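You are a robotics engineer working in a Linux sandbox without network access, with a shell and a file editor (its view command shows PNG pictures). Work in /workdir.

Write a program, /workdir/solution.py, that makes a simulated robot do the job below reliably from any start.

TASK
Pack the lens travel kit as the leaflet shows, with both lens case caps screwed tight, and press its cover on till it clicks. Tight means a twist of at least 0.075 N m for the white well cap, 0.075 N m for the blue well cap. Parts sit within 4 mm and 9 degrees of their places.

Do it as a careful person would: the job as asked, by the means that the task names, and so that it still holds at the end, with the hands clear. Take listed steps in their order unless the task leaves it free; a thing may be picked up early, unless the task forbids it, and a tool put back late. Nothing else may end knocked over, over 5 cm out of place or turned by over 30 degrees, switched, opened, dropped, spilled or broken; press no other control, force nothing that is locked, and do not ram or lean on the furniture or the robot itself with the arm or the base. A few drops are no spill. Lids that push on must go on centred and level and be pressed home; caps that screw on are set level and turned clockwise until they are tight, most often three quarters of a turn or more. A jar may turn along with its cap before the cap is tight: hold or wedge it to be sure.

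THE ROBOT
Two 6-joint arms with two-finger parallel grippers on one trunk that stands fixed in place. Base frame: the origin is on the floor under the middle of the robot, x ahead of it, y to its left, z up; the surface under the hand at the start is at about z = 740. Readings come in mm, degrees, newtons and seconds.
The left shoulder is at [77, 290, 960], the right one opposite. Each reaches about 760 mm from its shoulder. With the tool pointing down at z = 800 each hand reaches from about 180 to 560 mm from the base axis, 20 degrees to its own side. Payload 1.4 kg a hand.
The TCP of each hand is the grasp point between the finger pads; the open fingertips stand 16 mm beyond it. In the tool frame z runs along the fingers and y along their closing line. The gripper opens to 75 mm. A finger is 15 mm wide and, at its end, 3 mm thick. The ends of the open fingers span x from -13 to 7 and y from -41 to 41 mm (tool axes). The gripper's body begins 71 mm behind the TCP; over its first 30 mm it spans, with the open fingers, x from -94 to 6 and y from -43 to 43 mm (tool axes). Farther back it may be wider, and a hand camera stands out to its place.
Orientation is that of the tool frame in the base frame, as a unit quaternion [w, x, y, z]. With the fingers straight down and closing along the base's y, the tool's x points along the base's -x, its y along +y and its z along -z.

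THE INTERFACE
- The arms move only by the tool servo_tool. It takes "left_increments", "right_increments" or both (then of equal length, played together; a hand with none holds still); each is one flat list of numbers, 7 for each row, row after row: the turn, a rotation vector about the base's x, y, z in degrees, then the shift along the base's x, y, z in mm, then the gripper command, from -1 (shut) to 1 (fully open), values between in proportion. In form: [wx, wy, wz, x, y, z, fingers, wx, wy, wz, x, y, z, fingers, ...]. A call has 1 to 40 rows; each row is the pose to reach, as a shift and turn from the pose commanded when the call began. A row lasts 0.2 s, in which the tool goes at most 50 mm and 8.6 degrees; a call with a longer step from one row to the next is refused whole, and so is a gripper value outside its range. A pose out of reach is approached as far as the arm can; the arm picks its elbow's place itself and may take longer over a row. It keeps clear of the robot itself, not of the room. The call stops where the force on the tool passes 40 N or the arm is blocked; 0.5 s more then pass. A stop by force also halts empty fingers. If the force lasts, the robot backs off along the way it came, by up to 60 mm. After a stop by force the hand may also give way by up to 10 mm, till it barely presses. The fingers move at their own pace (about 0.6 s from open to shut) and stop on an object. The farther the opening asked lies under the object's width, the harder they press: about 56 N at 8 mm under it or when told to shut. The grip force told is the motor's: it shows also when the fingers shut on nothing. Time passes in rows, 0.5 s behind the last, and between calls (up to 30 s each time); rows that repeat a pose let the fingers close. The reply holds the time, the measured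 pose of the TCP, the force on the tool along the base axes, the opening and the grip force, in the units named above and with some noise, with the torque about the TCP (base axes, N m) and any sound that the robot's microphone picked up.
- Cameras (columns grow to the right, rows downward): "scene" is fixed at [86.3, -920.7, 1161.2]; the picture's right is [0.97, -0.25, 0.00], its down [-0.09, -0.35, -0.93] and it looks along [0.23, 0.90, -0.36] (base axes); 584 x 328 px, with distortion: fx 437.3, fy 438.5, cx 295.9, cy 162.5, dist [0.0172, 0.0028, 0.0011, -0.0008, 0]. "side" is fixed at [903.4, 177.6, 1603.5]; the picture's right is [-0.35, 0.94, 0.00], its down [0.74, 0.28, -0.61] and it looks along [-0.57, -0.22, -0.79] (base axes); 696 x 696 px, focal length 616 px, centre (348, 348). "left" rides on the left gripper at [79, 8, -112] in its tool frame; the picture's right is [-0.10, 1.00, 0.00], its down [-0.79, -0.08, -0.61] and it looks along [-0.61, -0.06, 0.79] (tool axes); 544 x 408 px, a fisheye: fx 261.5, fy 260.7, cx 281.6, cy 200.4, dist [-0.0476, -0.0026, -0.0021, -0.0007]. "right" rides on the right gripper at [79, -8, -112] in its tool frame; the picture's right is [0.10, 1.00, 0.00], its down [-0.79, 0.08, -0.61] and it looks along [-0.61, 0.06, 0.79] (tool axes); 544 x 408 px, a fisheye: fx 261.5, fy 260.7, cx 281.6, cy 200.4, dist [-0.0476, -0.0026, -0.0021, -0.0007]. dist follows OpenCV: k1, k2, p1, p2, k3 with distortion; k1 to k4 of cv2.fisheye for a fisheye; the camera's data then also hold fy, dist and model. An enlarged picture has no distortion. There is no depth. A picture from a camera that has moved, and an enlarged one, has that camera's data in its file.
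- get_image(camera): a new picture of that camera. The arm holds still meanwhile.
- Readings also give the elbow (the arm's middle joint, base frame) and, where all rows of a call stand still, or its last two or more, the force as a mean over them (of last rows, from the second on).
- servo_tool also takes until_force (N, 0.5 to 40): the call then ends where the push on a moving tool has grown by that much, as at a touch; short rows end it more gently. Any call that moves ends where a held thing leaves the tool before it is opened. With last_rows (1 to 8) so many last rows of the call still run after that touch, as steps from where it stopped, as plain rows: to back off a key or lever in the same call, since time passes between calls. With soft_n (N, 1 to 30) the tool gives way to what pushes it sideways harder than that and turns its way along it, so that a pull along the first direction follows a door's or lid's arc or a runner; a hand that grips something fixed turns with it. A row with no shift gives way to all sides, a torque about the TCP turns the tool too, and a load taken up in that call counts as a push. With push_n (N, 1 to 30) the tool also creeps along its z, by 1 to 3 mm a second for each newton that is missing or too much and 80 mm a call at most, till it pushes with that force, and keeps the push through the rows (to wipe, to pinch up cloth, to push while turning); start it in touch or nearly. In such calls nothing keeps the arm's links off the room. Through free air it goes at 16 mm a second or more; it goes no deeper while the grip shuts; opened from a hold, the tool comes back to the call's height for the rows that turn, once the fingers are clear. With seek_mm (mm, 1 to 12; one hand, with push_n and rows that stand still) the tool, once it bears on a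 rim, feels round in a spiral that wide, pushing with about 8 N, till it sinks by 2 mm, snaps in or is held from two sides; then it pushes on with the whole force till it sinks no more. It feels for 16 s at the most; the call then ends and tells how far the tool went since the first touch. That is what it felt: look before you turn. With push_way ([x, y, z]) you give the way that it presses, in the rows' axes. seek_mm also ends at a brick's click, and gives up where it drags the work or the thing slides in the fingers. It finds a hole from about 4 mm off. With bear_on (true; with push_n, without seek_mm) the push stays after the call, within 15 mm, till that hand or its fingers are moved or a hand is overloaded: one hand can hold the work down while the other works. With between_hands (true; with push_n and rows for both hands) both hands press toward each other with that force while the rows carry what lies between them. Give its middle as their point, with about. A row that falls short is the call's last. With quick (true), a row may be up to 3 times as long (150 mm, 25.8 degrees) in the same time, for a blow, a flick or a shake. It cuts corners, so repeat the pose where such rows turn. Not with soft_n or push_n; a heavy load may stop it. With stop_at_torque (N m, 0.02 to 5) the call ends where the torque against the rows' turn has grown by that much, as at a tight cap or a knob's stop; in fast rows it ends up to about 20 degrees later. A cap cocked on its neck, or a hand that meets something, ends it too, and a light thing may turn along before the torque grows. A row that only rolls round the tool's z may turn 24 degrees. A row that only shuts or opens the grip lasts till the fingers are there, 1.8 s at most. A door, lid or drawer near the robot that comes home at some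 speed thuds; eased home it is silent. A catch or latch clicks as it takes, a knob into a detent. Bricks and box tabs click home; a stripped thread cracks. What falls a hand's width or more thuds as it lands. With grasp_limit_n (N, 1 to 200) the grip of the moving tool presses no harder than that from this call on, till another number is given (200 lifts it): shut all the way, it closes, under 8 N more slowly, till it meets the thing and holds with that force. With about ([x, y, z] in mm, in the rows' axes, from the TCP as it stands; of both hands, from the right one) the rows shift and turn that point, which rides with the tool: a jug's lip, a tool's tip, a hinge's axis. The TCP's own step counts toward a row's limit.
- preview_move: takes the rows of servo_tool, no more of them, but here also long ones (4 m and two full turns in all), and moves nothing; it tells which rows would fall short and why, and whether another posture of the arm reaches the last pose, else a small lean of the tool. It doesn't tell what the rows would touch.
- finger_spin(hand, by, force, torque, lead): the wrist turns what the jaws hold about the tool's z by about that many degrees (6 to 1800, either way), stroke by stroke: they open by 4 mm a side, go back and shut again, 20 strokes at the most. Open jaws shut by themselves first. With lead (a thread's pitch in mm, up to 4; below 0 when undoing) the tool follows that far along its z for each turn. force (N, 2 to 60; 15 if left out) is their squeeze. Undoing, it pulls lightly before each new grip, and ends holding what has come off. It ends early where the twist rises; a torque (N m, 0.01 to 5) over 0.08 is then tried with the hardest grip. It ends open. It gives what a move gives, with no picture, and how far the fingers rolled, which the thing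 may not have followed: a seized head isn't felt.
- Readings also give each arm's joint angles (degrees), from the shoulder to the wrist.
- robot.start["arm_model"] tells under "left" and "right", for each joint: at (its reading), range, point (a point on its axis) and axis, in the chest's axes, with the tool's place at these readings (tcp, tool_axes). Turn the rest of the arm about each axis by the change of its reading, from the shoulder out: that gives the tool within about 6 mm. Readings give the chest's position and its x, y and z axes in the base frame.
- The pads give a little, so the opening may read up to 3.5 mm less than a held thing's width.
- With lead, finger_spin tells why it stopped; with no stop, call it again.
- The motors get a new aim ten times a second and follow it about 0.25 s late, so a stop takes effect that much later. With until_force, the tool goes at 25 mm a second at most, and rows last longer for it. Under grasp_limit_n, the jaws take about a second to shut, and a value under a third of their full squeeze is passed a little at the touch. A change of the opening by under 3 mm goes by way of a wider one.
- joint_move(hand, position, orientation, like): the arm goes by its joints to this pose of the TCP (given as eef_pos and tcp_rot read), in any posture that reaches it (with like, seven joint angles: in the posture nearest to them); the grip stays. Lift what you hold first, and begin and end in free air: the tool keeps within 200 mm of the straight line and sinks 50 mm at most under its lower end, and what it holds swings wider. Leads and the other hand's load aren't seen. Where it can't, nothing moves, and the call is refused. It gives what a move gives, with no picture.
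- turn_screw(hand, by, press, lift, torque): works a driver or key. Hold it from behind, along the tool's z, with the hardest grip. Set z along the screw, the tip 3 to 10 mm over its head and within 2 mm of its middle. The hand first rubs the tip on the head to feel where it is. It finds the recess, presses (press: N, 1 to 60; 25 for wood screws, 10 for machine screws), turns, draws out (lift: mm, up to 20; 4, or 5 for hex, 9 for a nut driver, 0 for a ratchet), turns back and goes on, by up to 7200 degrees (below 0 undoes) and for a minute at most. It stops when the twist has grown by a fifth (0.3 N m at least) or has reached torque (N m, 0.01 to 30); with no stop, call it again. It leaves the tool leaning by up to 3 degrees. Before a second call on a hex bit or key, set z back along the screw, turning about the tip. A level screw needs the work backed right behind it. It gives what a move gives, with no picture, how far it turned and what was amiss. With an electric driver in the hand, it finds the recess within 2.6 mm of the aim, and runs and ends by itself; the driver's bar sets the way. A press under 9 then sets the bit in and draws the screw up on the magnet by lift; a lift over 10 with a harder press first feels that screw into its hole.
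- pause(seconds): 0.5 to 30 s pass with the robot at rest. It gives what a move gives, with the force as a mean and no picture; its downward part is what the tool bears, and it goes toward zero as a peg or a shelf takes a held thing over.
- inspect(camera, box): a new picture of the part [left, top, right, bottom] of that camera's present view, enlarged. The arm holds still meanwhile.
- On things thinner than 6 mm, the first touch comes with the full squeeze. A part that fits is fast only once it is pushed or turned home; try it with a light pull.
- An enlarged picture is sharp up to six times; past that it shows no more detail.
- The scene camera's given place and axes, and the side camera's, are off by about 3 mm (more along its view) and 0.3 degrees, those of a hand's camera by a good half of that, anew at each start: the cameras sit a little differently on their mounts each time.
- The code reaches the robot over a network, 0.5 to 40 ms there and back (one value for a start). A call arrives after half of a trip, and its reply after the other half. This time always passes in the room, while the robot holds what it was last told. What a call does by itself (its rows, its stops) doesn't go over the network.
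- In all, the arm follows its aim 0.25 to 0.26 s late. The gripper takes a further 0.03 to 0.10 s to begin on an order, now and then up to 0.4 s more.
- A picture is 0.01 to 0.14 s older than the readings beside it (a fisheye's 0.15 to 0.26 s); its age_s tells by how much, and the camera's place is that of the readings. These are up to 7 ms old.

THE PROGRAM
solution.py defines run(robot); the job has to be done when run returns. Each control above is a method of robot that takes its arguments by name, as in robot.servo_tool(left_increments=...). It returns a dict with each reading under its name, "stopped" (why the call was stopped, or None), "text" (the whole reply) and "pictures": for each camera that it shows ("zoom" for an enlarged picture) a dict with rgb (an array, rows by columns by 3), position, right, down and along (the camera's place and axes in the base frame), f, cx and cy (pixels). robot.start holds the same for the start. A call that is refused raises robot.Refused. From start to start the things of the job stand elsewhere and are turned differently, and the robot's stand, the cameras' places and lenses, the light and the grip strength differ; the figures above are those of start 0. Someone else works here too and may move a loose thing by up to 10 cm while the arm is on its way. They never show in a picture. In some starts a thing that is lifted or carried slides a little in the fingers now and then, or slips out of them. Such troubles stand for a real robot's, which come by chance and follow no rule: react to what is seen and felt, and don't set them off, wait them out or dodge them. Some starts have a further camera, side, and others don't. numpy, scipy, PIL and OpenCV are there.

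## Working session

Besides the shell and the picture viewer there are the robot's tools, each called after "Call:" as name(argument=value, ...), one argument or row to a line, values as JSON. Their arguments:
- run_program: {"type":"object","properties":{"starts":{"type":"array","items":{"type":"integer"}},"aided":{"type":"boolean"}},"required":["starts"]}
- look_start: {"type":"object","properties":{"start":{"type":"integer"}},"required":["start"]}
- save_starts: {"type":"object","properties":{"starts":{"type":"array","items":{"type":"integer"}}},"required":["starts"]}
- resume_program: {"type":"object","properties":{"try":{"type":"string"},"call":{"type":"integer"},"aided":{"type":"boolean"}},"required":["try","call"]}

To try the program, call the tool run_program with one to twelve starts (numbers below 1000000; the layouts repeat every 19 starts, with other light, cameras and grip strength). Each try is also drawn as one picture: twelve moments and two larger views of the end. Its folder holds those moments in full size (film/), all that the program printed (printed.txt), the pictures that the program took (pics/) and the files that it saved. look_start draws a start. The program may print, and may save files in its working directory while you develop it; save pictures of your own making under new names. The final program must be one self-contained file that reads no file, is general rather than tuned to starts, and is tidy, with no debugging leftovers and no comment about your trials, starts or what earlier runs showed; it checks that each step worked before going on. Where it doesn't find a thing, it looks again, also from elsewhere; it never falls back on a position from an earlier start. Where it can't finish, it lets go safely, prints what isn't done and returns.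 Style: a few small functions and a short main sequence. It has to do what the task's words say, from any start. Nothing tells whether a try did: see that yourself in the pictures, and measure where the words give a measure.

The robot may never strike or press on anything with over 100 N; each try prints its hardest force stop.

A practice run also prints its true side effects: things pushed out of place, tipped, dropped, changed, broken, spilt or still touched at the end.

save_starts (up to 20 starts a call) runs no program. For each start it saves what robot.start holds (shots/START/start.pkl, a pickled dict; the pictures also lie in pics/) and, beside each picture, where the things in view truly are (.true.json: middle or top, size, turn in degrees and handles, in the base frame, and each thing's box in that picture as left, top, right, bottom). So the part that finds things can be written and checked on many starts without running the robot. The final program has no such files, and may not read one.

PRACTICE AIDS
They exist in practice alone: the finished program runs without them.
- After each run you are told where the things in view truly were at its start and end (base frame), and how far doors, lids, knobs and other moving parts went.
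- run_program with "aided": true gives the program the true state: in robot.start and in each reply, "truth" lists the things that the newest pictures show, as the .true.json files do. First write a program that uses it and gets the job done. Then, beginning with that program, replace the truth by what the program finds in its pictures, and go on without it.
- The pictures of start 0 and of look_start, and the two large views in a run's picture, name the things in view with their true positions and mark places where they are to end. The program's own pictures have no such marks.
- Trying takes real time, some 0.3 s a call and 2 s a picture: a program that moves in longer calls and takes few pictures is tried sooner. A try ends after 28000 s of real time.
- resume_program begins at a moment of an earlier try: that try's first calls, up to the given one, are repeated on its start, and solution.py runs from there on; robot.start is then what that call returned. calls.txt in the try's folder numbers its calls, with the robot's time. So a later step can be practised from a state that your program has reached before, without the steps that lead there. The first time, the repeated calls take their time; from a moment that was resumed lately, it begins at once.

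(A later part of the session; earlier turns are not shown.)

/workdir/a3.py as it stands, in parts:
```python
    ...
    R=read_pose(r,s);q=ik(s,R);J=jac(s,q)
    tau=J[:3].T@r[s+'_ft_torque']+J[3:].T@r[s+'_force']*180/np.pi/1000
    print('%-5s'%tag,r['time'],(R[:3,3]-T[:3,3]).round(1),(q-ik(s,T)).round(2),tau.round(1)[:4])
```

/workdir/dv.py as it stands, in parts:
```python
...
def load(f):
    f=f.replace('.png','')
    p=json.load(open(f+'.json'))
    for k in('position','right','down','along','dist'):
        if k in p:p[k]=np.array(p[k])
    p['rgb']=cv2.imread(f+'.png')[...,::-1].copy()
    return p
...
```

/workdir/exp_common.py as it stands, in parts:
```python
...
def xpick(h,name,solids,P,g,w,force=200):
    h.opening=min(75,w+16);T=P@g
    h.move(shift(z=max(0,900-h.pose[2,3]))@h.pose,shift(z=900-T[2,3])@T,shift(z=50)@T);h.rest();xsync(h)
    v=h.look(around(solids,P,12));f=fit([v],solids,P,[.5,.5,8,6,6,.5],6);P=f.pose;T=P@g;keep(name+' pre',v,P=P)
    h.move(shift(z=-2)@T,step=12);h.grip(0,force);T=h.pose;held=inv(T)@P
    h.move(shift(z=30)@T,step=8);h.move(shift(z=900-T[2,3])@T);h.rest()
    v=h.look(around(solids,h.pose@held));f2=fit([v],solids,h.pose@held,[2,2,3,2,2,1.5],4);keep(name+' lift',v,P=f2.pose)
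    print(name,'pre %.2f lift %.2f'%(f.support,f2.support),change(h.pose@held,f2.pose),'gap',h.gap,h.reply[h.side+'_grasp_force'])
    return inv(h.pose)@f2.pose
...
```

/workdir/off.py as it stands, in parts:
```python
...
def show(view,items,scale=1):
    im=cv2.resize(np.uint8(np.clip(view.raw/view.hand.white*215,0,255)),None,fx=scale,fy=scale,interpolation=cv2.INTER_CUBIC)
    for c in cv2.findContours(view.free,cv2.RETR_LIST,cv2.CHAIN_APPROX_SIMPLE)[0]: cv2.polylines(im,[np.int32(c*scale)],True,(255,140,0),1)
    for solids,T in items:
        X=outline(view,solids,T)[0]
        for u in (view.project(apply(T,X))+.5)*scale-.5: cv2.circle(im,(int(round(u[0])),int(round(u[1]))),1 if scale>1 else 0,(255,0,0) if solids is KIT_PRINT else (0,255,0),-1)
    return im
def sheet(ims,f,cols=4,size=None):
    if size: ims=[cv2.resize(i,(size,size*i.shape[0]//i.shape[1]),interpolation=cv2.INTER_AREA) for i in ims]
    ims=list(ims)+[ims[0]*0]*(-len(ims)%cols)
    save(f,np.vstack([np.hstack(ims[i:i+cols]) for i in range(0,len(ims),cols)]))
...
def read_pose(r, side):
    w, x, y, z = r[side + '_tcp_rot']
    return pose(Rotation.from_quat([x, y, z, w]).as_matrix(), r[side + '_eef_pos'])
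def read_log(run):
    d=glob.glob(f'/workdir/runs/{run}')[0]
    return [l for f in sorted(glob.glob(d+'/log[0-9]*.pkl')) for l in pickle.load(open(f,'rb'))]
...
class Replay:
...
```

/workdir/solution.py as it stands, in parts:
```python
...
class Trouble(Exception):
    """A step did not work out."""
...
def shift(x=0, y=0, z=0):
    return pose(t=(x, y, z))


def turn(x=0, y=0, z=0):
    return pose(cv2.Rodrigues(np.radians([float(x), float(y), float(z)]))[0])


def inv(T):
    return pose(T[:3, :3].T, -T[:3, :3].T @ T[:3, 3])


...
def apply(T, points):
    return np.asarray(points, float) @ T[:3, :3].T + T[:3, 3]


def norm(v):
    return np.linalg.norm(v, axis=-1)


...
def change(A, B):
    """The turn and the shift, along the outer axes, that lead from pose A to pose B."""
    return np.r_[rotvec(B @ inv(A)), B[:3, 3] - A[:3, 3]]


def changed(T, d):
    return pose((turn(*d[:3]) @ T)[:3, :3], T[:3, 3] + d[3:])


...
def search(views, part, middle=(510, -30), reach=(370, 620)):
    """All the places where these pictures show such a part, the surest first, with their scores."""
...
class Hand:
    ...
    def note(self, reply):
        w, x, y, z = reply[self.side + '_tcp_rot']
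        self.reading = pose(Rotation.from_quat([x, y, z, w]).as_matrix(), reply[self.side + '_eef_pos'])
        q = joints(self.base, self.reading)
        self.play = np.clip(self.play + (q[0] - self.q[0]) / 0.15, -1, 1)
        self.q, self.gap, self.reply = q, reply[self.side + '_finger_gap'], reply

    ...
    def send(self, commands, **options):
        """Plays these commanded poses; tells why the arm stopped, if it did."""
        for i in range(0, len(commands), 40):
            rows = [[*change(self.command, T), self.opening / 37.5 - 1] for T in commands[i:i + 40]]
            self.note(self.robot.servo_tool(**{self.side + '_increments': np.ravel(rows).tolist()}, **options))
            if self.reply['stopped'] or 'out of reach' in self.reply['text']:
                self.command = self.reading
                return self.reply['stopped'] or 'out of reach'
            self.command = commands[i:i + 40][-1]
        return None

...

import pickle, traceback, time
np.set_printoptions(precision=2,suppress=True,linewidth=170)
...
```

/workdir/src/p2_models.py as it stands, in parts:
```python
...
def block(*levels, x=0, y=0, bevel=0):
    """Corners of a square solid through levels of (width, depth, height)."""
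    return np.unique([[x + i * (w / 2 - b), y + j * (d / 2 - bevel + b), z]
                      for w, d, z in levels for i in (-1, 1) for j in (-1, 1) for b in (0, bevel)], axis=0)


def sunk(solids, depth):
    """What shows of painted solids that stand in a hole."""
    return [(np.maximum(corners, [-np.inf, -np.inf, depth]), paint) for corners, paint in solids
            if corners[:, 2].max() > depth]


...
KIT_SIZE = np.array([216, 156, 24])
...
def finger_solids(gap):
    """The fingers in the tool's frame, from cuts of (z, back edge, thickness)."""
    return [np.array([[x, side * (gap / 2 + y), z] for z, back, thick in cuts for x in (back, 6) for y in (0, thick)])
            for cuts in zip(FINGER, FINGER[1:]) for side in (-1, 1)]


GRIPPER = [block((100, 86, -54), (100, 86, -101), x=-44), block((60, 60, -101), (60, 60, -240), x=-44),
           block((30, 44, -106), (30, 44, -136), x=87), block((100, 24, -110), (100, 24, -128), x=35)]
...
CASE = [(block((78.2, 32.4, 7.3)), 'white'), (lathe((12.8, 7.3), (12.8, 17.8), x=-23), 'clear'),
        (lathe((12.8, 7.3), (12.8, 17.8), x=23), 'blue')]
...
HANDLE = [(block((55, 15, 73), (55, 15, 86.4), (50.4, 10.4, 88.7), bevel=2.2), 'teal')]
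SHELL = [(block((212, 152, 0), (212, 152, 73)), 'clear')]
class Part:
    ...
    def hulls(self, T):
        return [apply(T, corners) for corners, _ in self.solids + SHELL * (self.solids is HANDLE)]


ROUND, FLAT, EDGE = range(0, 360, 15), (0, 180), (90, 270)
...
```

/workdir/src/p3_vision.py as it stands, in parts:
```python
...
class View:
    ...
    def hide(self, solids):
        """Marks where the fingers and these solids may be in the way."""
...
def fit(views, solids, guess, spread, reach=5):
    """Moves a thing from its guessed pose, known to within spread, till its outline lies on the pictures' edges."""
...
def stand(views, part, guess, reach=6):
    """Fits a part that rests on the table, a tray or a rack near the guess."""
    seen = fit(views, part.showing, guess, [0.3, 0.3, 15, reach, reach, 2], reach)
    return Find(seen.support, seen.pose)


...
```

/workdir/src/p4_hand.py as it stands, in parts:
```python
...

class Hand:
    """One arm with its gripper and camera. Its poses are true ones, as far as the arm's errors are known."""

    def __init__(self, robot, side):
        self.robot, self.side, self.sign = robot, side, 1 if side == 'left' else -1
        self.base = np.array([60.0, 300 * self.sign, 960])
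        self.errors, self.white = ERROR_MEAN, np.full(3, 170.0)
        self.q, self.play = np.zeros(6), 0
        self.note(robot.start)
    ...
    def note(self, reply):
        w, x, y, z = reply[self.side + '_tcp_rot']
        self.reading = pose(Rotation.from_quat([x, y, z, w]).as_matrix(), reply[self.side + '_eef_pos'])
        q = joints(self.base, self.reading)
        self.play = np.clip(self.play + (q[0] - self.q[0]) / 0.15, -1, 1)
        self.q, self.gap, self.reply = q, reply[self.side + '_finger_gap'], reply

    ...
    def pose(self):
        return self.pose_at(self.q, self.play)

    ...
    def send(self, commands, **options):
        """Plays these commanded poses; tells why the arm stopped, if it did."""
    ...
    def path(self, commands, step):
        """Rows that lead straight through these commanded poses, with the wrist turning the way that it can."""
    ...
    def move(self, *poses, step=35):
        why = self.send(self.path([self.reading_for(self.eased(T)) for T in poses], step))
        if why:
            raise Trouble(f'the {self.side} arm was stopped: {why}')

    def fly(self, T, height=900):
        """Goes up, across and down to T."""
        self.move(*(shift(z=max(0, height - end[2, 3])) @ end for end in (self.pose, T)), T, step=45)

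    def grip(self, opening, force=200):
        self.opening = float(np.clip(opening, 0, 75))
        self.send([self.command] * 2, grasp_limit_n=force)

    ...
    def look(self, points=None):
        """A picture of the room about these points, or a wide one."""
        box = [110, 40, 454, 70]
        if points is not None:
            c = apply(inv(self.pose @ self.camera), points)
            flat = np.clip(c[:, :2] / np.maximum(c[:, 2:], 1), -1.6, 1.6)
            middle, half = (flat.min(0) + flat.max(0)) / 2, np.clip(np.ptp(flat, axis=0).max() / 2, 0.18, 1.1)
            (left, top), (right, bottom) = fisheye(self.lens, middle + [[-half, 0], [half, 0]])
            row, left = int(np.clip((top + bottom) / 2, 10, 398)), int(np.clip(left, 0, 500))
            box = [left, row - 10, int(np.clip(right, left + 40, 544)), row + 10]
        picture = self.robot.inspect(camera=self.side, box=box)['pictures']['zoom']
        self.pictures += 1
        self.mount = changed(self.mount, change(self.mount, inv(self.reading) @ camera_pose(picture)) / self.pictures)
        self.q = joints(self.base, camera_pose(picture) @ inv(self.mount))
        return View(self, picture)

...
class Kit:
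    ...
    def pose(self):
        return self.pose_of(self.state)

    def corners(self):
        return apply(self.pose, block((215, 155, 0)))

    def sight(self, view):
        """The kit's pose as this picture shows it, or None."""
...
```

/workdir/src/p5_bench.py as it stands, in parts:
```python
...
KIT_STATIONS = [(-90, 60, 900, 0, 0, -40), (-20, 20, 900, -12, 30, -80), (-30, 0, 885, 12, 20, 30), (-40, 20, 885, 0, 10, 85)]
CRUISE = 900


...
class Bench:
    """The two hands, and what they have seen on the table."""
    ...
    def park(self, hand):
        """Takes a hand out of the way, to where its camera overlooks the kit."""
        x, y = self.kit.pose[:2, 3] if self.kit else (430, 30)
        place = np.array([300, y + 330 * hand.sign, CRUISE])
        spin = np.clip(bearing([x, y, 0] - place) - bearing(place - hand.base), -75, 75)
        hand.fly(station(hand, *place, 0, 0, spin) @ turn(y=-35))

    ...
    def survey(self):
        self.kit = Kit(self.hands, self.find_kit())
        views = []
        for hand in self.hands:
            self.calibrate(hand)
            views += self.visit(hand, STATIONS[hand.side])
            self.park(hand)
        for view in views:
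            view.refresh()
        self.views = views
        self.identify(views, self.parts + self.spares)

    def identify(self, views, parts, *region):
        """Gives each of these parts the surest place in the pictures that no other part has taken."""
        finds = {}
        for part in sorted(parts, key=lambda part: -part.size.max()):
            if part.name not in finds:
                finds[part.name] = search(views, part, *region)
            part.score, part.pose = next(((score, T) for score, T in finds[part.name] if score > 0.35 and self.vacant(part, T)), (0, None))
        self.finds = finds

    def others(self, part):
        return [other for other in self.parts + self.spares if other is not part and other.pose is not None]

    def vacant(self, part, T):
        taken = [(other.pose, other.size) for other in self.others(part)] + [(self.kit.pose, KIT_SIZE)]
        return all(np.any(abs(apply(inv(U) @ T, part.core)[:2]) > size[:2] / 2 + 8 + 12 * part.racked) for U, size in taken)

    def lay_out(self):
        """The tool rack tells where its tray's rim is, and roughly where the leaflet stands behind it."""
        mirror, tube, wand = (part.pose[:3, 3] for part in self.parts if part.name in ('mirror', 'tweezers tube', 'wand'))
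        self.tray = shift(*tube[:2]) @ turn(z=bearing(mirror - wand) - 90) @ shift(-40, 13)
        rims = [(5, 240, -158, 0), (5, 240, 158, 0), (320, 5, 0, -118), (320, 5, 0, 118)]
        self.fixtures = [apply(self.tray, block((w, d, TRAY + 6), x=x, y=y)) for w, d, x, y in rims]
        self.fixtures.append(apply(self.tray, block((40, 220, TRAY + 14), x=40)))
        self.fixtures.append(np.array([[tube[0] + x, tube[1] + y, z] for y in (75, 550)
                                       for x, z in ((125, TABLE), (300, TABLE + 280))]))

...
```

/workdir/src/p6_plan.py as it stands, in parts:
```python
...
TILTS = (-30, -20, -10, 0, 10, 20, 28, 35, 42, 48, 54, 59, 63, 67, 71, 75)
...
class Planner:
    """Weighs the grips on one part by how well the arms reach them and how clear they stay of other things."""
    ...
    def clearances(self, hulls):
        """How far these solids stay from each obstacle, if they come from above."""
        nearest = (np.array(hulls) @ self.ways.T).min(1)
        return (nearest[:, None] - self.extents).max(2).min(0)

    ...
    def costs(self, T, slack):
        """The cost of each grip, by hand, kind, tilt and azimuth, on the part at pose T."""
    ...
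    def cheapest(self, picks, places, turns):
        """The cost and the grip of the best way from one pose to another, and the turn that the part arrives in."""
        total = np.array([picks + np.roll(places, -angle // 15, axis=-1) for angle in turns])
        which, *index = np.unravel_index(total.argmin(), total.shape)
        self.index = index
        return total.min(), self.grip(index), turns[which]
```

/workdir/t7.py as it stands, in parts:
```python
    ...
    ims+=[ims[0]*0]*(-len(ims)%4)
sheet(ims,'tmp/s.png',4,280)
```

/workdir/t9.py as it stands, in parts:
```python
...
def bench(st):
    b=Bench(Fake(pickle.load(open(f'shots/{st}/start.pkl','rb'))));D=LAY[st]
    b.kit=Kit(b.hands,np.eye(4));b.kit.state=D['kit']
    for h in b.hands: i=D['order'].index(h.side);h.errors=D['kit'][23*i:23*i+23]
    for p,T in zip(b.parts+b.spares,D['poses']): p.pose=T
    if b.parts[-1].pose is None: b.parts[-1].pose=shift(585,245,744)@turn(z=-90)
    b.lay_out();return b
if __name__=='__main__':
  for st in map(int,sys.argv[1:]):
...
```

```bash
cd /workdir
cat > build.sh <<'E'
#!/bin/bash
# build.sh files... -> development build; build.sh -> final
cd /workdir
if [ -n "$1" ]; then cat src/p[0-9]_*.py "$@" > solution.py; else cat src/p[0-9]_*.py | grep -v '#D$' > solution.py; fi
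python3 -m py_compile solution.py
E
python3 - <<'E'
s=open('/workdir/src/p3_vision.py').read()
s=s.replace("[0.3, 0.3, 15, reach, reach, 2], reach)","[0.3, 0.3, 0.01 if part.turns is ROUND else 15, reach, reach, 2], reach)")
open('/workdir/src/p3_vision.py','w').write(s)
s=open('/workdir/src/p4_hand.py').read()
s=s.replace('''    def fly(self, T, height=900):
        """Goes up, across and down to T."""
        self.move(*(shift(z=max(0, height - end[2, 3])) @ end for end in (self.pose, T)), T, step=45)
''','''    def fly(self, T, height=CRUISE):
        """Goes up and across, to above T."""
        self.move(*(shift(z=max(0, height - end[2, 3])) @ end for end in (self.pose, T)), step=45)

    def settle(self, T):
        """Comes down to T and makes up for the joints' friction."""
        aim = shift(z=-2.5) @ T
        for _ in range(4):
            self.move(aim, step=10)
            miss = (T - self.pose)[:3, 3]
            print('     settle', miss)  #D
            if norm(miss) < 1.6:
                return
            if norm(miss) > 7:
                raise Trouble(f'something is in the way of the {self.side} hand')
            aim = shift(*0.8 * miss) @ aim
''').replace("class Hand:","CRUISE = 905\n\n\nclass Hand:")
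open('/workdir/src/p4_hand.py','w').write(s)
s=open('/workdir/src/p5_bench.py').read()
s=s.replace("CRUISE = 900\n","").replace("+ 8 + 12 * part.racked) for U, size in taken)","+ 4) for U, size in taken)")
s=s.replace("taken = [(other.pose, other.size) for other in self.others(part)] + [(self.kit.pose, KIT_SIZE)]",
"taken = [(other.pose, other.size + 30 * (part.racked and other.racked)) for other in self.others(part)]\n        taken.append((self.kit.pose, KIT_SIZE))")
s=s.replace("        self.views = views\n","        self.views = views  #D\n").replace("        self.finds = finds\n","        self.finds = finds  #D\n")
s=s.replace('''    def lay_out(self):''','''    def other_hand(self, hand):
        return self.hands[hand is self.hands[0]]

    def look_at(self, hand, part, T, screens=()):
        """A close picture of a part at about pose T."""
        view = hand.look(apply(T, np.vstack([corners for corners, _ in part.solids]))[:, None] + block((20, 20, -10), (20, 20, 10)))
        nearer = [other for other in self.others(part) if norm((other.pose - view.pose)[:2, 3]) < norm((T - view.pose)[:2, 3])
                  and other.solids is not CASE]
        view.hide([hull for other in nearer for hull in other.hulls(other.pose)] + list(screens))
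        return view

    def sight_kit(self, hand, screens=()):
        """Looks at the kit; gives what sets the hand's camera right by it, or None."""
        view = hand.look(self.kit.corners())
        view.hide([hull for other in self.others(None) for hull in other.hulls(other.pose)] + list(screens))
        seen = self.kit.sight(view)
        print('     kit', hand.side, seen and (round(seen.support, 2), seen.count), self.kit.state[-3:], change(hand.pose, view.tool))  #D
        return view.tool @ inv(hand.pose) if seen else None

    def lay_out(self):''')
open('/workdir/src/p5_bench.py','w').write(s)
s=open('/workdir/src/p4_hand.py').read()
s=s.replace("c = apply(inv(self.pose @ self.camera), points)\n","c = apply(inv(self.pose @ self.camera), points).reshape(-1, 3)\n")
open('/workdir/src/p4_hand.py','w').write(s)
s=open('/workdir/src/p2_models.py').read()
s=s.replace("for corners, _ in self.solids + SHELL","for corners, _ in self.showing + SHELL")
open('/workdir/src/p2_models.py','w').write(s)
s=open('/workdir/src/p6_plan.py').read()
s=s.replace("        self.index = index\n","        self.index = index  #D\n")
s+='''
    def opening(self, grip, T):
        """The jaws' opening, at tool pose T, that leaves as much room to the part as to its neighbours."""
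        beside = self.clearances(apply(T, finger_solids(grip.width)))[:-2].min()
        return grip.width + np.clip(beside, 6, 16)
'''
open('/workdir/src/p6_plan.py','w').write(s)
E
cat > src/p7_skills.py <<'E'


# ---------------------------------------------------------------- handling a part

def pick(bench, part, grip, opening):
    """Takes a part after a close look; gives its pose in the tool's frame."""
    hand, views = grip.hand, []
    hand.opening = opening
    for approach in (hand.fly, hand.move):
        approach(shift(z=42) @ part.pose @ grip.tool)
        views.append(bench.look_at(hand, part, part.pose))
        found = stand(views, part, part.pose, 8)
        print('     pre %.2f' % found.score, change(part.pose, found.pose), 'z %.1f' % found.pose[2, 3])  #D
        if found.score < 0.5:
            raise Trouble('it is not where it was')
        part.pose = found.pose
    hand.move(shift(z=22) @ part.pose @ grip.tool)
    hand.settle(part.pose @ grip.tool)
    hand.grip(0)
    print('     gap', hand.gap, hand.reply[hand.side + '_grasp_force'])  #D
    if hand.gap < grip.width - 4:
        raise Trouble('the fingers missed it')
    held = inv(hand.pose) @ part.pose
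    hand.move(shift(z=25) @ hand.pose, step=8)
    part.pose, part.showing = None, part.solids
    return held


def sight_held(bench, hand, part, held, watchers):
    """Measures the held part against the kit; gives its pose in the tool's frame."""
    views = []
    for watcher in watchers:
        screens = [] if watcher is hand else list(apply(hand.pose, finger_solids(hand.gap) + GRIPPER))
        setting = bench.sight_kit(watcher, screens + part.hulls(hand.pose @ held))
        view = bench.look_at(watcher, part, hand.pose @ held, screens)
        view.pose = inv(bench.kit.pose) @ (np.eye(4) if setting is None else setting) @ view.pose
        views.append(view)
    guess = inv(bench.kit.pose) @ hand.pose @ held
    seen = fit(views, part.solids, guess, [3, 3, 0.01 if part.turns is ROUND else 3, 3, 3, 2], 5)
    print('     held %.2f' % seen.support, change(guess, seen.pose), np.sqrt(np.diag(seen.covariance)))  #D
    if seen.support < 0.5:
        raise Trouble('it is not in the fingers as it should be')
    return inv(hand.pose) @ bench.kit.pose @ seen.pose


def peck(hand, T, depth, tries=6):
    """Lowers the tool to T, and lifts it again, till the part sinks in there by some of this depth."""
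    offset = np.zeros(2)
    for _ in range(tries):
        hand.move(shift(*offset, 8) @ T, shift(*offset, -9) @ T, step=3)
        miss = (T - hand.pose)[:3, 3]
        print('     peck', offset, change(T, hand.pose))  #D
        if miss[2] > min(4, 0.6 * depth):
            return shift(*offset) @ T
        offset = np.clip(offset + 0.6 * miss[:2], -3, 3)
    hand.move(shift(z=12) @ T, step=6)
    return None


def insert(bench, hand, part, held, seat):
    depth = -seat[2, 3] if seat[2, 3] < 0 else 9
    mouth = shift(z=depth) @ seat
    hand.fly(bench.kit.pose @ mouth @ inv(held), 945 if part.solids is HANDLE else CRUISE)
    held = sight_held(bench, hand, part, held, [hand])
    hand.move(*(shift(z=z) @ bench.kit.pose @ mouth @ inv(held) for z in (25, 8)), step=20)
    for _ in range(3):
        held = sight_held(bench, hand, part, held, [hand, bench.other_hand(hand)])
        entered = peck(hand, bench.kit.pose @ mouth @ inv(held), depth)
        if entered is not None:
            hand.move(shift(z=-depth - 7) @ entered, step=4)
            print('     home', change(bench.kit.pose @ seat, hand.pose @ held))  #D
            return held
    raise Trouble('it would not go in')


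def let_go(hand, opening):
    hand.grip(opening)
    hand.move(shift(z=40) @ hand.pose, step=10)
E
cat > e9.py <<'E'
def run(robot):
    b=Bench(robot);b.survey();b.lay_out();last=None
    for p in b.parts:
        P=Planner(b,p);c,g,a=P.cheapest(P.costs(p.pose,12),P.costs(b.kit.pose@p.seat,5),p.turns);h=g.hand;seat=p.seat@turn(z=a)
        print('==',p.name,robot.n,h.side,'cost %.1f'%c,'kind',P.index[1],'tilt',TILTS[P.index[2]],'t',h.reply['time'])
        if last and last is not h: b.park(last)
        last=h
        held=pick(b,p,g,P.opening(g,p.pose@g.tool))
        try: held=insert(b,h,p,held,seat)
        except Trouble as e:
            print('TROUBLE',e);h.move(b.kit.pose@shift(z=-3-min(seat[2,3],0))@seat@inv(held),step=4)
        if 'cap' in p.name:
            for k in range(2):
                z=h.pose;h.note(robot.finger_spin(hand=h.side,by=540,lead=3,torque=0.12));print('  spin',change(z,h.pose),h.reply['time'],h.gap);h.command=h.reading
        if p.name=='cover':
            for k in range(6):
                h.send(h.path([shift(z=-6)@h.command],3));print('  press',change(b.kit.pose@seat,h.pose@held),h.reply[h.side+'_force'])
                if 'click' in h.reply['text']: break
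        let_go(h,P.opening(g,h.pose))
        p.pose=b.kit.pose@seat;p.showing=sunk(p.solids,-seat[2,3])
        s=b.sight_kit(h);v=b.look_at(h,p,p.pose)
        if s is not None: v.pose=s@v.pose
        f=fit([v],p.showing,b.kit.pose@seat,[2,2,2,.5,.5,3],4);print('  check %.2f'%f.support,change(b.kit.pose@seat,f.pose))
        p.seat=seat;p.packed=True
        for o in b.parts:
            if o.packed: o.pose=b.kit.pose@o.seat
    b.park(last)
E
./build.sh e9.py rec.py
```

```text
(no output)
```

Call:
run_program(
  starts=[3,7],
  aided=true,
)

```text
start 3: the program ran to its end; ended at 514 s after 236 calls; force stops 0; side effects: kit lens blue is still touched; picture: runs/016_start3/film.png
truly, at the start (base frame, mm): travel kit base middle [404.0, -36.0, 752.0], turned -93.0 degrees; blue lens blister middle [362.0, 315.0, 769.0], turned -90.0 degrees; purple lens blister middle [361.0, 271.0, 769.0], turned -90.0 degrees; purple lens blister middle [361.0, 227.0, 769.0], turned -90.0 degrees; blue lens blister middle [361.0, 139.0, 769.0], turned -90.0 degrees; purple lens blister middle [310.0, 315.0, 769.0], turned -90.0 degrees; blue lens blister middle [309.0, 271.0, 769.0], turned -90.0 degrees; blue lens blister middle [309.0, 183.0, 769.0], turned -90.0 degrees; purple lens blister middle [309.0, 139.0, 769.0], turned -90.0 degrees; sealed solution bottle middle [320.0, -487.0, 775.0], turned -58.0 degrees; sealed saline bottle middle [240.0, -156.0, 775.0], turned 7.0 degrees; sealed cleaner bottle middle [480.0, -459.0, 775.0], turned -87.0 degrees; sealed drops bottle middle [548.0, -15.0, 770.0], turned 19.0 degrees; tweezers tube middle [465.0, -333.0, 779.0], turned -90.0 degrees; lens wand middle [465.0, -398.0, 774.0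], turned -90.0 degrees; pocket mirror middle [465.0, -253.0, 778.0], turned -90.0 degrees
truly, at the end (base frame, mm): travel kit base middle [406.0, -35.0, 752.0], turned -91.0 degrees; blue lens blister middle [391.0, 43.0, 770.0], turned -91.0 degrees; purple lens blister middle [363.0, 271.0, 769.0], turned -91.0 degrees; purple lens blister middle [363.0, 227.0, 769.0], turned -91.0 degrees; blue lens blister middle [412.0, 43.0, 770.0], turned -91.0 degrees; purple lens blister middle [312.0, 316.0, 769.0], turned -91.0 degrees; blue lens blister middle [313.0, 272.0, 769.0], turned -91.0 degrees; blue lens blister middle [372.0, 44.0, 770.0], turned -91.0 degrees; purple lens blister middle [310.0, 140.0, 769.0], turned -91.0 degrees; sealed solution bottle middle [320.0, -487.0, 775.0], turned -58.0 degrees; sealed saline bottle middle [240.0, -156.0, 775.0], turned 7.0 degrees; sealed cleaner bottle middle [480.0, -459.0, 775.0], turned -87.0 degrees; sealed drops bottle middle [548.0, -15.0, 770.0], turned 19.0 degrees; tweezers tube middle [466.0, -333.0, 779.0], turned -90.0 degrees; lens wand middle [466.0, -398.0, 774.0], turned -90.0 degrees; pocket mirror middle [466.0, -254.0, 778.0], turned -90.0 degrees






























































































































































































































































































































































































































































































































































































































































































































































































































































































































































































































































































































































































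


























































































































































































































































































































































































































































































































































































































































































































































































































































































































































































































































































































































































































































































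calls 236 real 810 cpu 38 {self.side} hand')
<run_path>.Trouble: something is in the way of the left hand

start 7: the program ran to its end; ended at 288 s after 148 calls; force stops 0; side effects: none; picture: runs/016_start7/film.png
truly, at the start (base frame, mm): travel kit base middle [414.0, 144.0, 752.0], turned -107.0 degrees; blue lens blister middle [343.0, 502.0, 769.0], turned -89.0 degrees; purple lens blister middle [343.0, 458.0, 769.0], turned -89.0 degrees; purple lens blister middle [344.0, 414.0, 769.0], turned -89.0 degrees; blue lens blister middle [346.0, 326.0, 769.0], turned -89.0 degrees; purple lens blister middle [291.0, 502.0, 769.0], turned -89.0 degrees; blue lens blister middle [291.0, 458.0, 769.0], turned -89.0 degrees; blue lens blister middle [293.0, 370.0, 769.0], turned -89.0 degrees; purple lens blister middle [294.0, 326.0, 769.0], turned -89.0 degrees; sealed solution bottle middle [413.0, -321.0, 775.0], turned 141.0 degrees; sealed saline bottle middle [270.0, 39.0, 775.0], turned 85.0 degrees; sealed cleaner bottle middle [352.0, -16.0, 775.0], turned 174.0 degrees; sealed drops bottle middle [281.0, -264.0, 774.0], turned -46.0 degrees; tweezers tube middle [465.0, -183.0, 779.0], turned -90.0 degrees; lens wand middle [465.0, -248.0, 774.0], turned -90.0 degrees; pocket mirror middle [465.0, -103.0, 778.0], turned -90.0 degrees
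truly, at the end (base frame, mm): travel kit base middle [413.0, 144.0, 752.0], turned -107.0 degrees; blue lens blister middle [343.0, 502.0, 769.0], turned -89.0 degrees; purple lens blister middle [343.0, 458.0, 769.0], turned -89.0 degrees; purple lens blister middle [344.0, 414.0, 769.0], turned -89.0 degrees; blue lens blister middle [346.0, 326.0, 769.0], turned -89.0 degrees; purple lens blister middle [291.0, 502.0, 769.0], turned -89.0 degrees; blue lens blister middle [291.0, 458.0, 769.0], turned -89.0 degrees; blue lens blister middle [293.0, 370.0, 769.0], turned -89.0 degrees; purple lens blister middle [294.0, 326.0, 769.0], turned -89.0 degrees; sealed solution bottle middle [413.0, -321.0, 775.0], turned 141.0 degrees; sealed saline bottle middle [270.0, 39.0, 775.0], turned 85.0 degrees; sealed cleaner bottle middle [352.0, -16.0, 775.0], turned 174.0 degrees; sealed drops bottle middle [281.0, -264.0, 774.0], turned -46.0 degrees; tweezers tube middle [465.0, -182.0, 779.0], turned -90.0 degrees; lens wand middle [465.0, -247.0, 774.0], turned -90.0 degrees; pocket mirror middle [465.0, -102.0, 778.0], turned -90.0 degrees





















































































































































































































































































































































































































































































































































































































































































































































































































































































































































































































































































































































































































































































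



































































































































































































































































































































































































































































































































































































































































































































































































































































































































































































































































































































































































calls 148 real 461 cpu 31 se Trouble('it is not where it was')
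<run_path>.Trouble: it is not where it was
```

```bash
cd /workdir; grep . runs/016_start3/printed.txt | grep -v ' kit ' | tr -s ' ' | cut -c1-260 | head -120
```

```text
== lens case 74 right cost 0.7 kind 0 tilt 0 t 51.8
 pre 0.74 [-0.02 0.18 -0.44 0.12 -0.51 2.41] z 745.0
 pre 0.64 [-0.03 -0.09 0.04 0.29 -0.47 -2.18] z 742.8
 settle [-0.35 -1.84 -0.39]
 settle [-0.24 -1.72 -0.49]
 settle [-0.47 0.82 -0.5 ]
 gap 24.4 58.1
 held 0.88 [ 0.1 -0.13 0.66 -0.23 2.52 0.94] [0.63 0.33 0.22 0.06 0.21 0.22]
 held 0.83 [ 0.88 0.72 0.64 -0.08 0.47 0.57] [0.67 0.39 0.26 0.08 0.18 0.19]
 peck [0. 0.] [ 0.13 -0.31 0.37 0.52 0.73 -4.2 ]
 home [ 0.01 -0.2 0.31 0.49 0.35 -0.09]
 check 0.74 [-0.31 -0.26 -0.07 -0.63 0.04 -2.12]
== white cap 98 right cost 3.0 kind 0 tilt 0 t 142.7
 pre 0.88 [ 0. -0.01 0. 0.1 -0.8 0.24] z 744.6
 pre 0.76 [-0.01 0. 0. 0.39 0.62 -3.97] z 740.7
 settle [ 0.69 -0.12 -1.75]
 settle [ 0.71 -0.09 -1.65]
 settle [ 0.52 0.03 -1.55]
 settle [ 0.5 0. -1.65]
 gap 30.9 58.0
 held 0.76 [-0.06 2.45 -0. 0.61 -0.04 2.94] [0.71 0.76 0.01 0.26 0.05 0.36]
 held 0.50 [ 0.55 -2.53 -0. -0.66 -1.54 1.64] [0.57 0.28 0.01 0.07 0.05 0.14]
 peck [0. 0.] [-0.09 -0.39 0.29 -0.55 1.18 -6.54]
 home [-0. -0.32 0.29 -0.26 1.18 1.96]
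 TEXT 120 finger_spin ['fingers rolled: 153.0', 'strokes: 5']
 spin [ -2.49 0.31 -171.73 3.07 -2.96 -5.31] 235.0 75.0
 TEXT 121 finger_spin ['fingers rolled: 0.0', 'strokes: 0', 'stopped: the grip shut on nothing']
 spin [-0.01 1.74 0.13 -1.76 -6.39 2.54] 277.3 30.9
 check 0.40 [-0.68 0.82 0.02 0.31 0.65 -0.79]
== blue cap 125 right cost 4.0 kind 0 tilt 0 t 280.4
 pre 0.96 [-0.01 0. -0. -1.43 -1.46 -1.07] z 739.6
 pre 0.54 [ 0.01 -0. 0. 1.76 1.23 -1.08] z 738.5
 settle [-1.68 -0.4 -1.01]
 settle [-1.72 -0.4 -0.7 ]
 settle [-1.83 -0.32 -1.09]
 settle [-0.79 -0.5 -0.2 ]
 gap 30.9 57.9
 held 1.00 [-0.76 1.28 -0. -0.32 1.99 0.66] [0.72 0.66 0.01 0.24 0.06 0.36]
 held 0.75 [ 0.46 -2.17 -0. 0.23 0.07 2.08] [0.52 0.31 0.01 0.04 0.05 0.05]
 peck [0. 0.] [-0.22 0.3 0.08 0.94 1.65 -6.73]
 home [-0.22 0.3 0.08 0.95 1.28 1.47]
 TEXT 147 finger_spin ['fingers rolled: 153.0', 'strokes: 5']
 spin [ -0.7 3.01 -178.91 2.41 -2.46 -3.26] 376.4 74.6
 TEXT 148 finger_spin ['fingers rolled: 1.0', 'strokes: 1', 'stopped: the grip shut on nothing']
 spin [ 0.59 1.04 -0.73 2.11 -1.45 -0.76] 427.5 32.1
 check 0.93 [ 1.78 -0.05 -0.09 -0.12 -0.57 -0.97]
== blue blister 152 left cost 0.1 kind 0 tilt 0 t 89.6
 pre 1.00 [ 0.12 0.56 -1.36 0.16 0.7 1.01] z 745.6
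 pre 0.96 [ 0.11 0.03 0.16 -0.02 -0.25 -0.92] z 744.7
 settle [-1.82 0.08 1.21]
 settle [-0.78 -0.3 1.43]
 settle [ 1.8 -0.94 2.25]
 settle [ 1.64 -0.96 1.45]
 gap 6.1 58.7
 held 0.84 [ 1.02 1.08 1.2 1.81 -2.22 -0.93] [0.41 2.53 1.99 0.96 0.48 1.57]
 held 0.90 [-1.53 0.6 -0.71 0.04 0.49 0.98] [0.48 2.81 0.31 0.86 0.11 1.56]
 peck [0. 0.] [ 0.22 0.21 0.07 0.06 -0.31 -5.32]
 home [ 0.22 0.21 0.12 0.09 -0.21 -0.3 ]
 check 0.94 [ 0.14 0.56 -1.35 0.04 -0.07 -1.43]
== blue blister 178 left cost 1.8 kind 0 tilt 10 t 458.4
 pre 0.98 [ 0.03 0.2 -2.91 0.38 -0.75 0.1 ] z 744.4
 pre 0.93 [-0.01 0.04 -0.13 0.24 -0.44 -0.3 ] z 744.1
 settle [-2.08 -1.31 0.43]
 settle [ 1.75 -1.08 2.46]
 settle [ 1.85 -1.05 2.27]
 settle [-2.02 0.15 0.13]
 gap 6.0 58.0
 held 0.94 [-0.33 -0.4 -0.5 1.09 0.51 -0.46] [0.34 2.85 0.3 1.08 0.07 1.53]
 held 1.00 [-0.44 -3.08 -0.52 1.87 -0.27 -1.57] [0.25 1.89 0.2 0.43 0.05 1.34]
 peck [0. 0.] [-0.09 0.12 0.21 0.13 -1.2 -4.44]
 home [-0.09 0.13 0.24 0.53 -1.25 -2.4 ]
 check 1.00 [ 0.97 -0. 1. 0.47 -0.18 -2.55]
== blue blister 203 left cost 1.8 kind 0 tilt 0 t 481.5
 pre 0.99 [-0.03 -0.14 -0.69 3. 1.68 0.03] z 745.8
 pre 0.94 [ 0.03 0.22 -0.27 -0.14 -0.17 -0.54] z 745.3
 settle [-2.09 1.13 0.61]
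 settle [ 0.96 -0.58 1.95]
 settle [ 1.04 -0.71 1.95]
 settle [ 1.82 -1.34 1.47]
 gap 6.1 57.7
 held 0.76 [-0.33 -0.92 -0.46 2.57 -1.54 -1.45] [0.45 2.82 0.96 0.83 0.2 1.55]
 held 0.96 [-0.65 -4.33 -1.43 0.04 -1.34 3.19] [0.32 0.59 0.65 0.16 0.11 0.28]
 peck [0. 0.] [-0.08 0.18 0.42 1.41 1.59 1.08]
 peck [-0.85 -0.95] [-0.24 0.18 0.34 0.24 -1.11 0.84]
 peck [-0.99 -0.29] [ 0.32 0.6 0.29 -1.83 0.55 -4.3 ]
 home [ 0.01 0.28 0.11 -2.04 -0.92 1.94]
 check 0.88 [ 0.36 0.63 -0. -0.12 -0.28 -2.47]
== blue blister 230 left cost 2.1 kind 0 tilt 0 t 507.5
 pre 0.98 [-0.03 0.09 -1.04 3.2 0.54 -0.97] z 745.5
 pre 0.90 [ 0.08 -0.04 0.12 0.02 -0.42 -1.59] z 743.9
 settle [ -6.86 -1.51 -17.77]
Traceback (most recent call last):
 File "solution.py", line 1003, in run
 try: _run(robot)
 ~~~~^^^^^^^
 File "solution.py", line 959, in run
 held=pick(b,p,g,P.opening(g,p.pose@g.tool))
 File "solution.py", line 891, in pick
 hand.settle(part.pose @ grip.tool)
 ~~~~~~~~~~~^^^^^^^^^^^^^^^^^^^^^^^
 File "solution.py", line 589, in settle
 raise Trouble(f'something is in the way of the {self.side} hand')
<run_path>.Trouble: something is in the way of the left hand
calls 236 real 810 cpu 38 {self.side} hand')
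<run_path>.Trouble: something is in the way of the left hand
```

```bash
cd /workdir && grep . runs/016_start7/printed.txt | tr -s ' ' | cut -c1-260 | head -70
```

```text
== lens case 74 right cost 0.7 kind 1 tilt 0 t 48.8
 pre 0.70 [-0.13 -0.04 -0.21 -0.42 0.53 1.52] z 745.3
 pre 0.69 [-0.02 0.03 0.01 0.01 -0.1 -0.24] z 745.1
 settle [-0.12 0.66 0.15]
 gap 24.5 57.1
 kit right (1.0, 751) [ 408.09 138.53 -107.71] [ 0.09 -0.13 0.01 -0.38 -0.3 0.51]
 held 0.71 [ 0.28 0.91 0.16 1.51 1.26 -0.92] [0.85 0.65 0.4 0.11 0.29 0.33]
 kit right (1.0, 906) [ 408.17 139.68 -107.77] [-0.19 0.17 -0.08 -0.11 -0.52 0.15]
 kit left (0.97, 612) [ 407.76 139.95 -107.67] [ 0.02 0.06 -0.13 0.68 0.42 0.52]
 held 0.82 [ 0.53 -1.22 -0.27 0.33 1.14 -1.47] [0.71 0.37 0.32 0.15 0.18 0.21]
 peck [0. 0.] [ 0.18 -0.33 0.06 -0.83 0.85 -1.81]
 peck [ 0.5 -0.51] [-0.04 -0.25 0.19 -0.18 0.42 -5.99]
 home [-0.04 -0.25 0.06 0.68 0.22 -1.95]
 kit right (1.0, 945) [ 407.54 140.26 -107.64] [-0.06 0.04 -0.07 0.15 -0.09 -0.9 ]
 check 0.80 [-0.46 0.3 -0.22 -0.07 0.7 -1.19]
== white cap 97 right cost 3.8 kind 0 tilt 10 t 133.8
 pre 0.98 [-0. 0.01 -0. 2.91 -2.1 0.91] z 743.0
 pre 0.75 [ 0. -0.02 -0. 0.41 0.55 -1.95] z 741.1
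 settle [-0.23 0.67 -1.51]
 settle [-0.23 0.27 -1.01]
 gap 30.8 56.7
 kit right (1.0, 1002) [ 404.12 140.47 -106.91] [ 0.33 -0.3 0.05 -0.75 -0.92 1.1 ]
 held 0.40 [-0.48 2.49 0. 2.65 0.09 3.03] [0.9 0.45 0.01 0.33 0.09 0.33]
TROUBLE it is not in the fingers as it should be
 TEXT 111 finger_spin ['fingers rolled: 37.0', 'strokes: 2', 'stopped: the twist at the wrist rose to the torque asked for']
 spin [ 3.24 10.69 -67.77 0.76 0.6 -3.92] 178.2 72.2
 TEXT 112 finger_spin ['fingers rolled: 43.0', 'strokes: 4', 'stopped: the arm has no room for the strokes']
 spin [ 4.88 10.78 -67.53 0.44 -3.87 -2.18] 210.3 32.1
 kit right (1.0, 1065) [ 406.33 140.78 -107.85] [-0.08 -0.03 -0.01 0.08 0.11 -1.39]
 check 0.53 [-0.01 0.14 -0.01 -0.3 -0.22 -0.78]
== blue cap 116 right cost 5.2 kind 0 tilt 20 t 212.8
 pre 0.97 [ 0.01 0.02 -0. 0.52 -1.14 0.42] z 746.2
 pre 0.73 [ 0.02 -0.02 0. 1.33 0.1 -3.25] z 743.0
 settle [-0.72 -0.65 -1.44]
 settle [-0.74 -0.69 -1.44]
 settle [-0.77 -0.42 -1.24]
 gap 31.1 56.6
 kit right (1.0, 883) [ 402.57 141.37 -107.15] [ 0.14 -0.28 0.02 -0.65 -0.32 0.02]
 held 0.99 [-0.08 2.75 0. 2.57 -0.78 2.25] [0.31 0.35 0.01 0.36 0.04 0.28]
 kit right (1.0, 630) [ 405.73 141.47 -107.82] [-0.24 0.25 -0.07 -0.01 0.1 0.45]
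 kit left (0.98, 630) [ 406.18 141.47 -107.82] [ 0.02 0.04 0. -0.34 0.54 0.3 ]
 held 0.72 [ 0.21 -0.99 -0. -0.82 0.5 -0. ] [0.28 0.5 0.01 0.13 0.04 0.12]
 peck [0. 0.] [ 0.46 0.09 -0.66 -0.45 1.98 -2.68]
 peck [ 0.27 -1.19] [ 0.26 0.23 -0.69 -0.25 0.13 -5.53]
 home [ 0.48 0.1 -0.7 0.42 1.01 1.37]
 TEXT 138 finger_spin ['stopped: the force on the tool changed by as much as was asked; the commanded pose is now the measured one', 'fingers rolled: 10.0', 'strokes: 1']
 spin [ 5.02 20.3 -61. -5.78 -9.45 29.21] 268.6 73.5
 TEXT 139 finger_spin ['fingers rolled: 0.0', 'strokes: 0', 'stopped: the jaws are shut, and hold nothing']
 spin [-0.1 0.16 -0.33 -0.31 -0.9 -0.67] 275.2 0.0
 kit right (1.0, 630) [ 406.88 141.35 -107.85] [-0.12 0.14 -0. 0.36 0.33 -1.46]
 check 0.96 [-0.53 0.08 -0.45 0.2 0.12 0.91]
== blue blister 143 left cost 0.1 kind 0 tilt 0 t 86.7
 pre 0.98 [ 0.03 -0.23 -1.05 -1.16 -0.68 -1.09] z 745.9
 pre 0.25 [ 0. 0.01 0.66 0.42 -2.05 1.45] z 747.4
Traceback (most recent call last):
 File "solution.py", line 1003, in run
 try: _run(robot)
 ~~~~^^^^^^^
 File "solution.py", line 959, in run
 held=pick(b,p,g,P.opening(g,p.pose@g.tool))
 File "solution.py", line 888, in pick
 raise Trouble('it is not where it was')
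<run_path>.Trouble: it is not where it was
calls 148 real 461 cpu 31 se Trouble('it is not where it was')
<run_path>.Trouble: it is not where it was
```

```bash
cd /workdir
cat > rp.py <<'E'
# rp.py run a b [exp] : replays the run's own solution.py and draws the fits made between calls a and b
from off import *
import io,contextlib
def replay(run,stop=None,src=None,quiet=True):
    d=glob.glob(f'/workdir/runs/{run}')[0];s=open(src or d+'/solution.py').read().split('import pickle, traceback')[0]
    G={};exec(compile(s,'sol','exec'),G);R=Replay(run,stop);F=[];f0=G['fit'];G['REC']=R
    def fit2(views,solids,guess,spread,reach=5,**k):
        r=f0(views,solids,guess,spread,reach,**k)
        import copy;F.append((R.n,[copy.copy(v) for v in views],solids,guess,spread,reach,r));return r
    s0=G['search'];cf=d+'/search.pkl';C=pickle.load(open(cf,'rb')) if os.path.exists(cf) else {}
    def search2(views,part,*a):
        k=(R.n,part.name)
        if k not in C: G['fit']=f0;C[k]=[tuple(x) for x in s0(views,part,*a)];G['fit']=fit2;pickle.dump(C,open(cf,'wb'))
        return [G['Find'](*x) for x in C[k]]
    G['fit']=fit2;G['search']=search2
    try:
        with contextlib.redirect_stdout(io.StringIO() if quiet else sys.stdout): G['run'](R)
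    except (Done,Exception) as e: print('end:',repr(e))
    return G,F
def draw(F,scale=1):
    ims=[]
    for n,V,solids,guess,spread,reach,r in F:
        for v in V:
            im=show(v,[(solids,r.pose)],scale);cv2.putText(im,'%d %s %.2f'%(n,v.hand.side[0],r.support),(4,24),0,.9,(255,255,0),2);ims.append(im)
    return ims
if __name__=='__main__':
    ns=list(map(int,sys.argv[2].split(',')));G,F=replay(sys.argv[1],max(ns))
    F=[f for f in F if any(a<=f[0]<=b for a,b in zip(ns[::2],ns[1::2])) and (f[2] is G['KIT_PRINT'])==('kit' in sys.argv)]
    sheet(draw(F),'tmp/s.png',5,380)
E
cat > sync.py <<'E'
from off import *
L=read_log(sys.argv[1]);side=sys.argv[2];a,b=map(int,sys.argv[3:5]);C=read_pose(L[0][2],side)
for n,(name,k,r) in enumerate(L):
    if side+'_increments' in k: C=changed(C,np.array(k[side+'_increments'][-7:-1]))
    if side+'_eef_pos' not in r: continue
    T=read_pose(r,side)
    if a<=n<=b and name!='inspect': print(n,name[:5],len(k.get(side+'_increments',[]))//7,'t%.1f'%r['time'],T[:3,3],'err',change(C,T).round(1),'F',r[side+'_force'],'Tz',r[side+'_ft_torque'][2],'gap',r[side+'_finger_gap'],r['stopped'] or '')
    if r.get('stopped') or k.get('hand')==side: C=T
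E
python3 sync.py 016_start3 left 200 236 | tr -s ' '; python3 rp.py 016_start3 75,152
```

```text
200 servo 2 t480.0 [390.6 40.9 792.8] err [-0.4 0.1 -0.1 -0.5 -1.9 5.4] F [0.2, -0.5, 0.8] Tz 0.0 gap 13.0 
201 servo 5 t481.5 [388.5 42.5 828.3] err [ 0.4 0.5 -0.4 -3. 0.5 -4.1] F [-1.9, 1.5, -1.7] Tz -0.05 gap 13.0 
204 servo 6 t483.6 [308.5 184.5 906.1] err [-0.2 0.3 -0. -1.1 0.1 0.7] F [4.3, -4.6, 1.6] Tz 0.09 gap 13.0 
206 servo 3 t484.8 [310.3 184.8 835.4] err [-0.1 0.2 0.1 -2.4 -1.4 2.5] F [-0.1, -0.5, 2.1] Tz 0.01 gap 13.0 
208 servo 1 t485.6 [312.3 184.8 812.4] err [-0.2 0. -0.1 -0.4 -0.9 0.1] F [4.4, -4.0, -1.2] Tz 0.05 gap 13.0 
209 servo 3 t486.7 [313.9 183.5 790. ] err [-0.3 -0.2 -0.1 1.3 -1.9 2.3] F [-0.2, 0.2, 1.8] Tz -0.01 gap 13.0 
210 servo 1 t487.4 [310.6 184.7 788.7] err [-0.1 0.2 -0.2 -0.2 -1.3 0.5] F [0.6, 0.1, -1.1] Tz -0.04 gap 13.0 
211 servo 1 t488.2 [310.6 185. 788.7] err [-0.1 0.2 -0.1 -0.7 -0. -1. ] F [-0.7, 1.3, -1.2] Tz -0.02 gap 13.0 
212 servo 1 t488.9 [309.8 185.6 789.2] err [ 0.1 0.4 -0.1 -2.4 1. -2.1] F [0.1, 0.7, -1.3] Tz -0.03 gap 13.0 
213 servo 2 t490.1 [309.7 185. 789.5] err [ 0.1 0.4 -0.1 -2.5 0.4 -1.8] F [0.6, -0.6, -0.3] Tz -0.01 gap 6.1 
214 servo 3 t491.2 [309.3 186.6 813. ] err [-0.1 0.3 -0.3 -1.1 0.8 -1.2] F [4.7, -2.4, -2.3] Tz 0.0 gap 6.1 
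215 servo 7 t493.2 [371.3 46.3 910.6] err [-0.2 -0.2 0.1 0.6 0.3 3.9] F [6.4, -5.2, 1.0] Tz -0.06 gap 6.1 
218 servo 5 t494.9 [373. 45.1 821.8] err [-0.2 0.3 -0.2 0.9 -0.8 2.7] F [1.5, -1.0, 3.4] Tz 0.02 gap 6.1 
223 servo 8 t497.4 [373.3 44.1 809.8] err [-0.4 0.2 0.1 0.8 1.3 10.5] F [-4.5, 4.3, 4.6] Tz 0.05 gap 6.1 
224 servo 12 t500.4 [372.1 41.4 809.6] err [-0.5 0.2 0. 0.5 -0.4 10.3] F [0.1, 0.6, 3.6] Tz -0.04 gap 6.1 
225 servo 12 t503.3 [370. 43. 804.5] err [ 0. 0.6 -0.1 -1.5 0.5 5.2] F [-2.9, 1.7, 1.1] Tz 0.0 gap 6.1 
226 servo 5 t504.8 [369.9 41.3 792.7] err [-0.3 0.3 -0.2 -1.4 -0.9 9.4] F [0.6, -0.5, 2.8] Tz -0.04 gap 6.1 
227 servo 2 t506.0 [370.8 41. 790.4] err [-0.3 -0. -0.4 -0.5 -1.2 7.1] F [-0.5, -0.1, 2.9] Tz -0.02 gap 13.1 
228 servo 5 t507.5 [369.8 43.5 825.1] err [ 0.4 0.6 -0.1 -2. 1.3 -4.9] F [2.6, -3.1, -1.3] Tz -0.01 gap 13.1 
231 servo 10 t510.4 [311.4 270.5 902.3] err [ 0.4 0.3 -0.1 0.8 -2.1 -2.6] F [7.0, -3.0, 1.2] Tz 0.08 gap 13.1 
233 servo 3 t511.6 [314.8 272. 833.5] err [ 0.2 -0.1 -0.2 0.9 -1.3 1.4] F [2.5, -1.8, 0.5] Tz 0.09 gap 13.1 
235 servo 1 t512.4 [315.2 273. 812.7] err [ 0.1 0. -0.3 1.3 0.3 2.2] F [-0.3, -1.2, 1.3] Tz 0.02 gap 13.1 
236 servo 3 t513.5 [320.1 273.4 806.6] err [ 0.6 -0.9 -0.1 6.2 0.9 20.8] F [-2.5, -1.0, 20.3] Tz -0.06 gap 13.3 
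end: Done()
```

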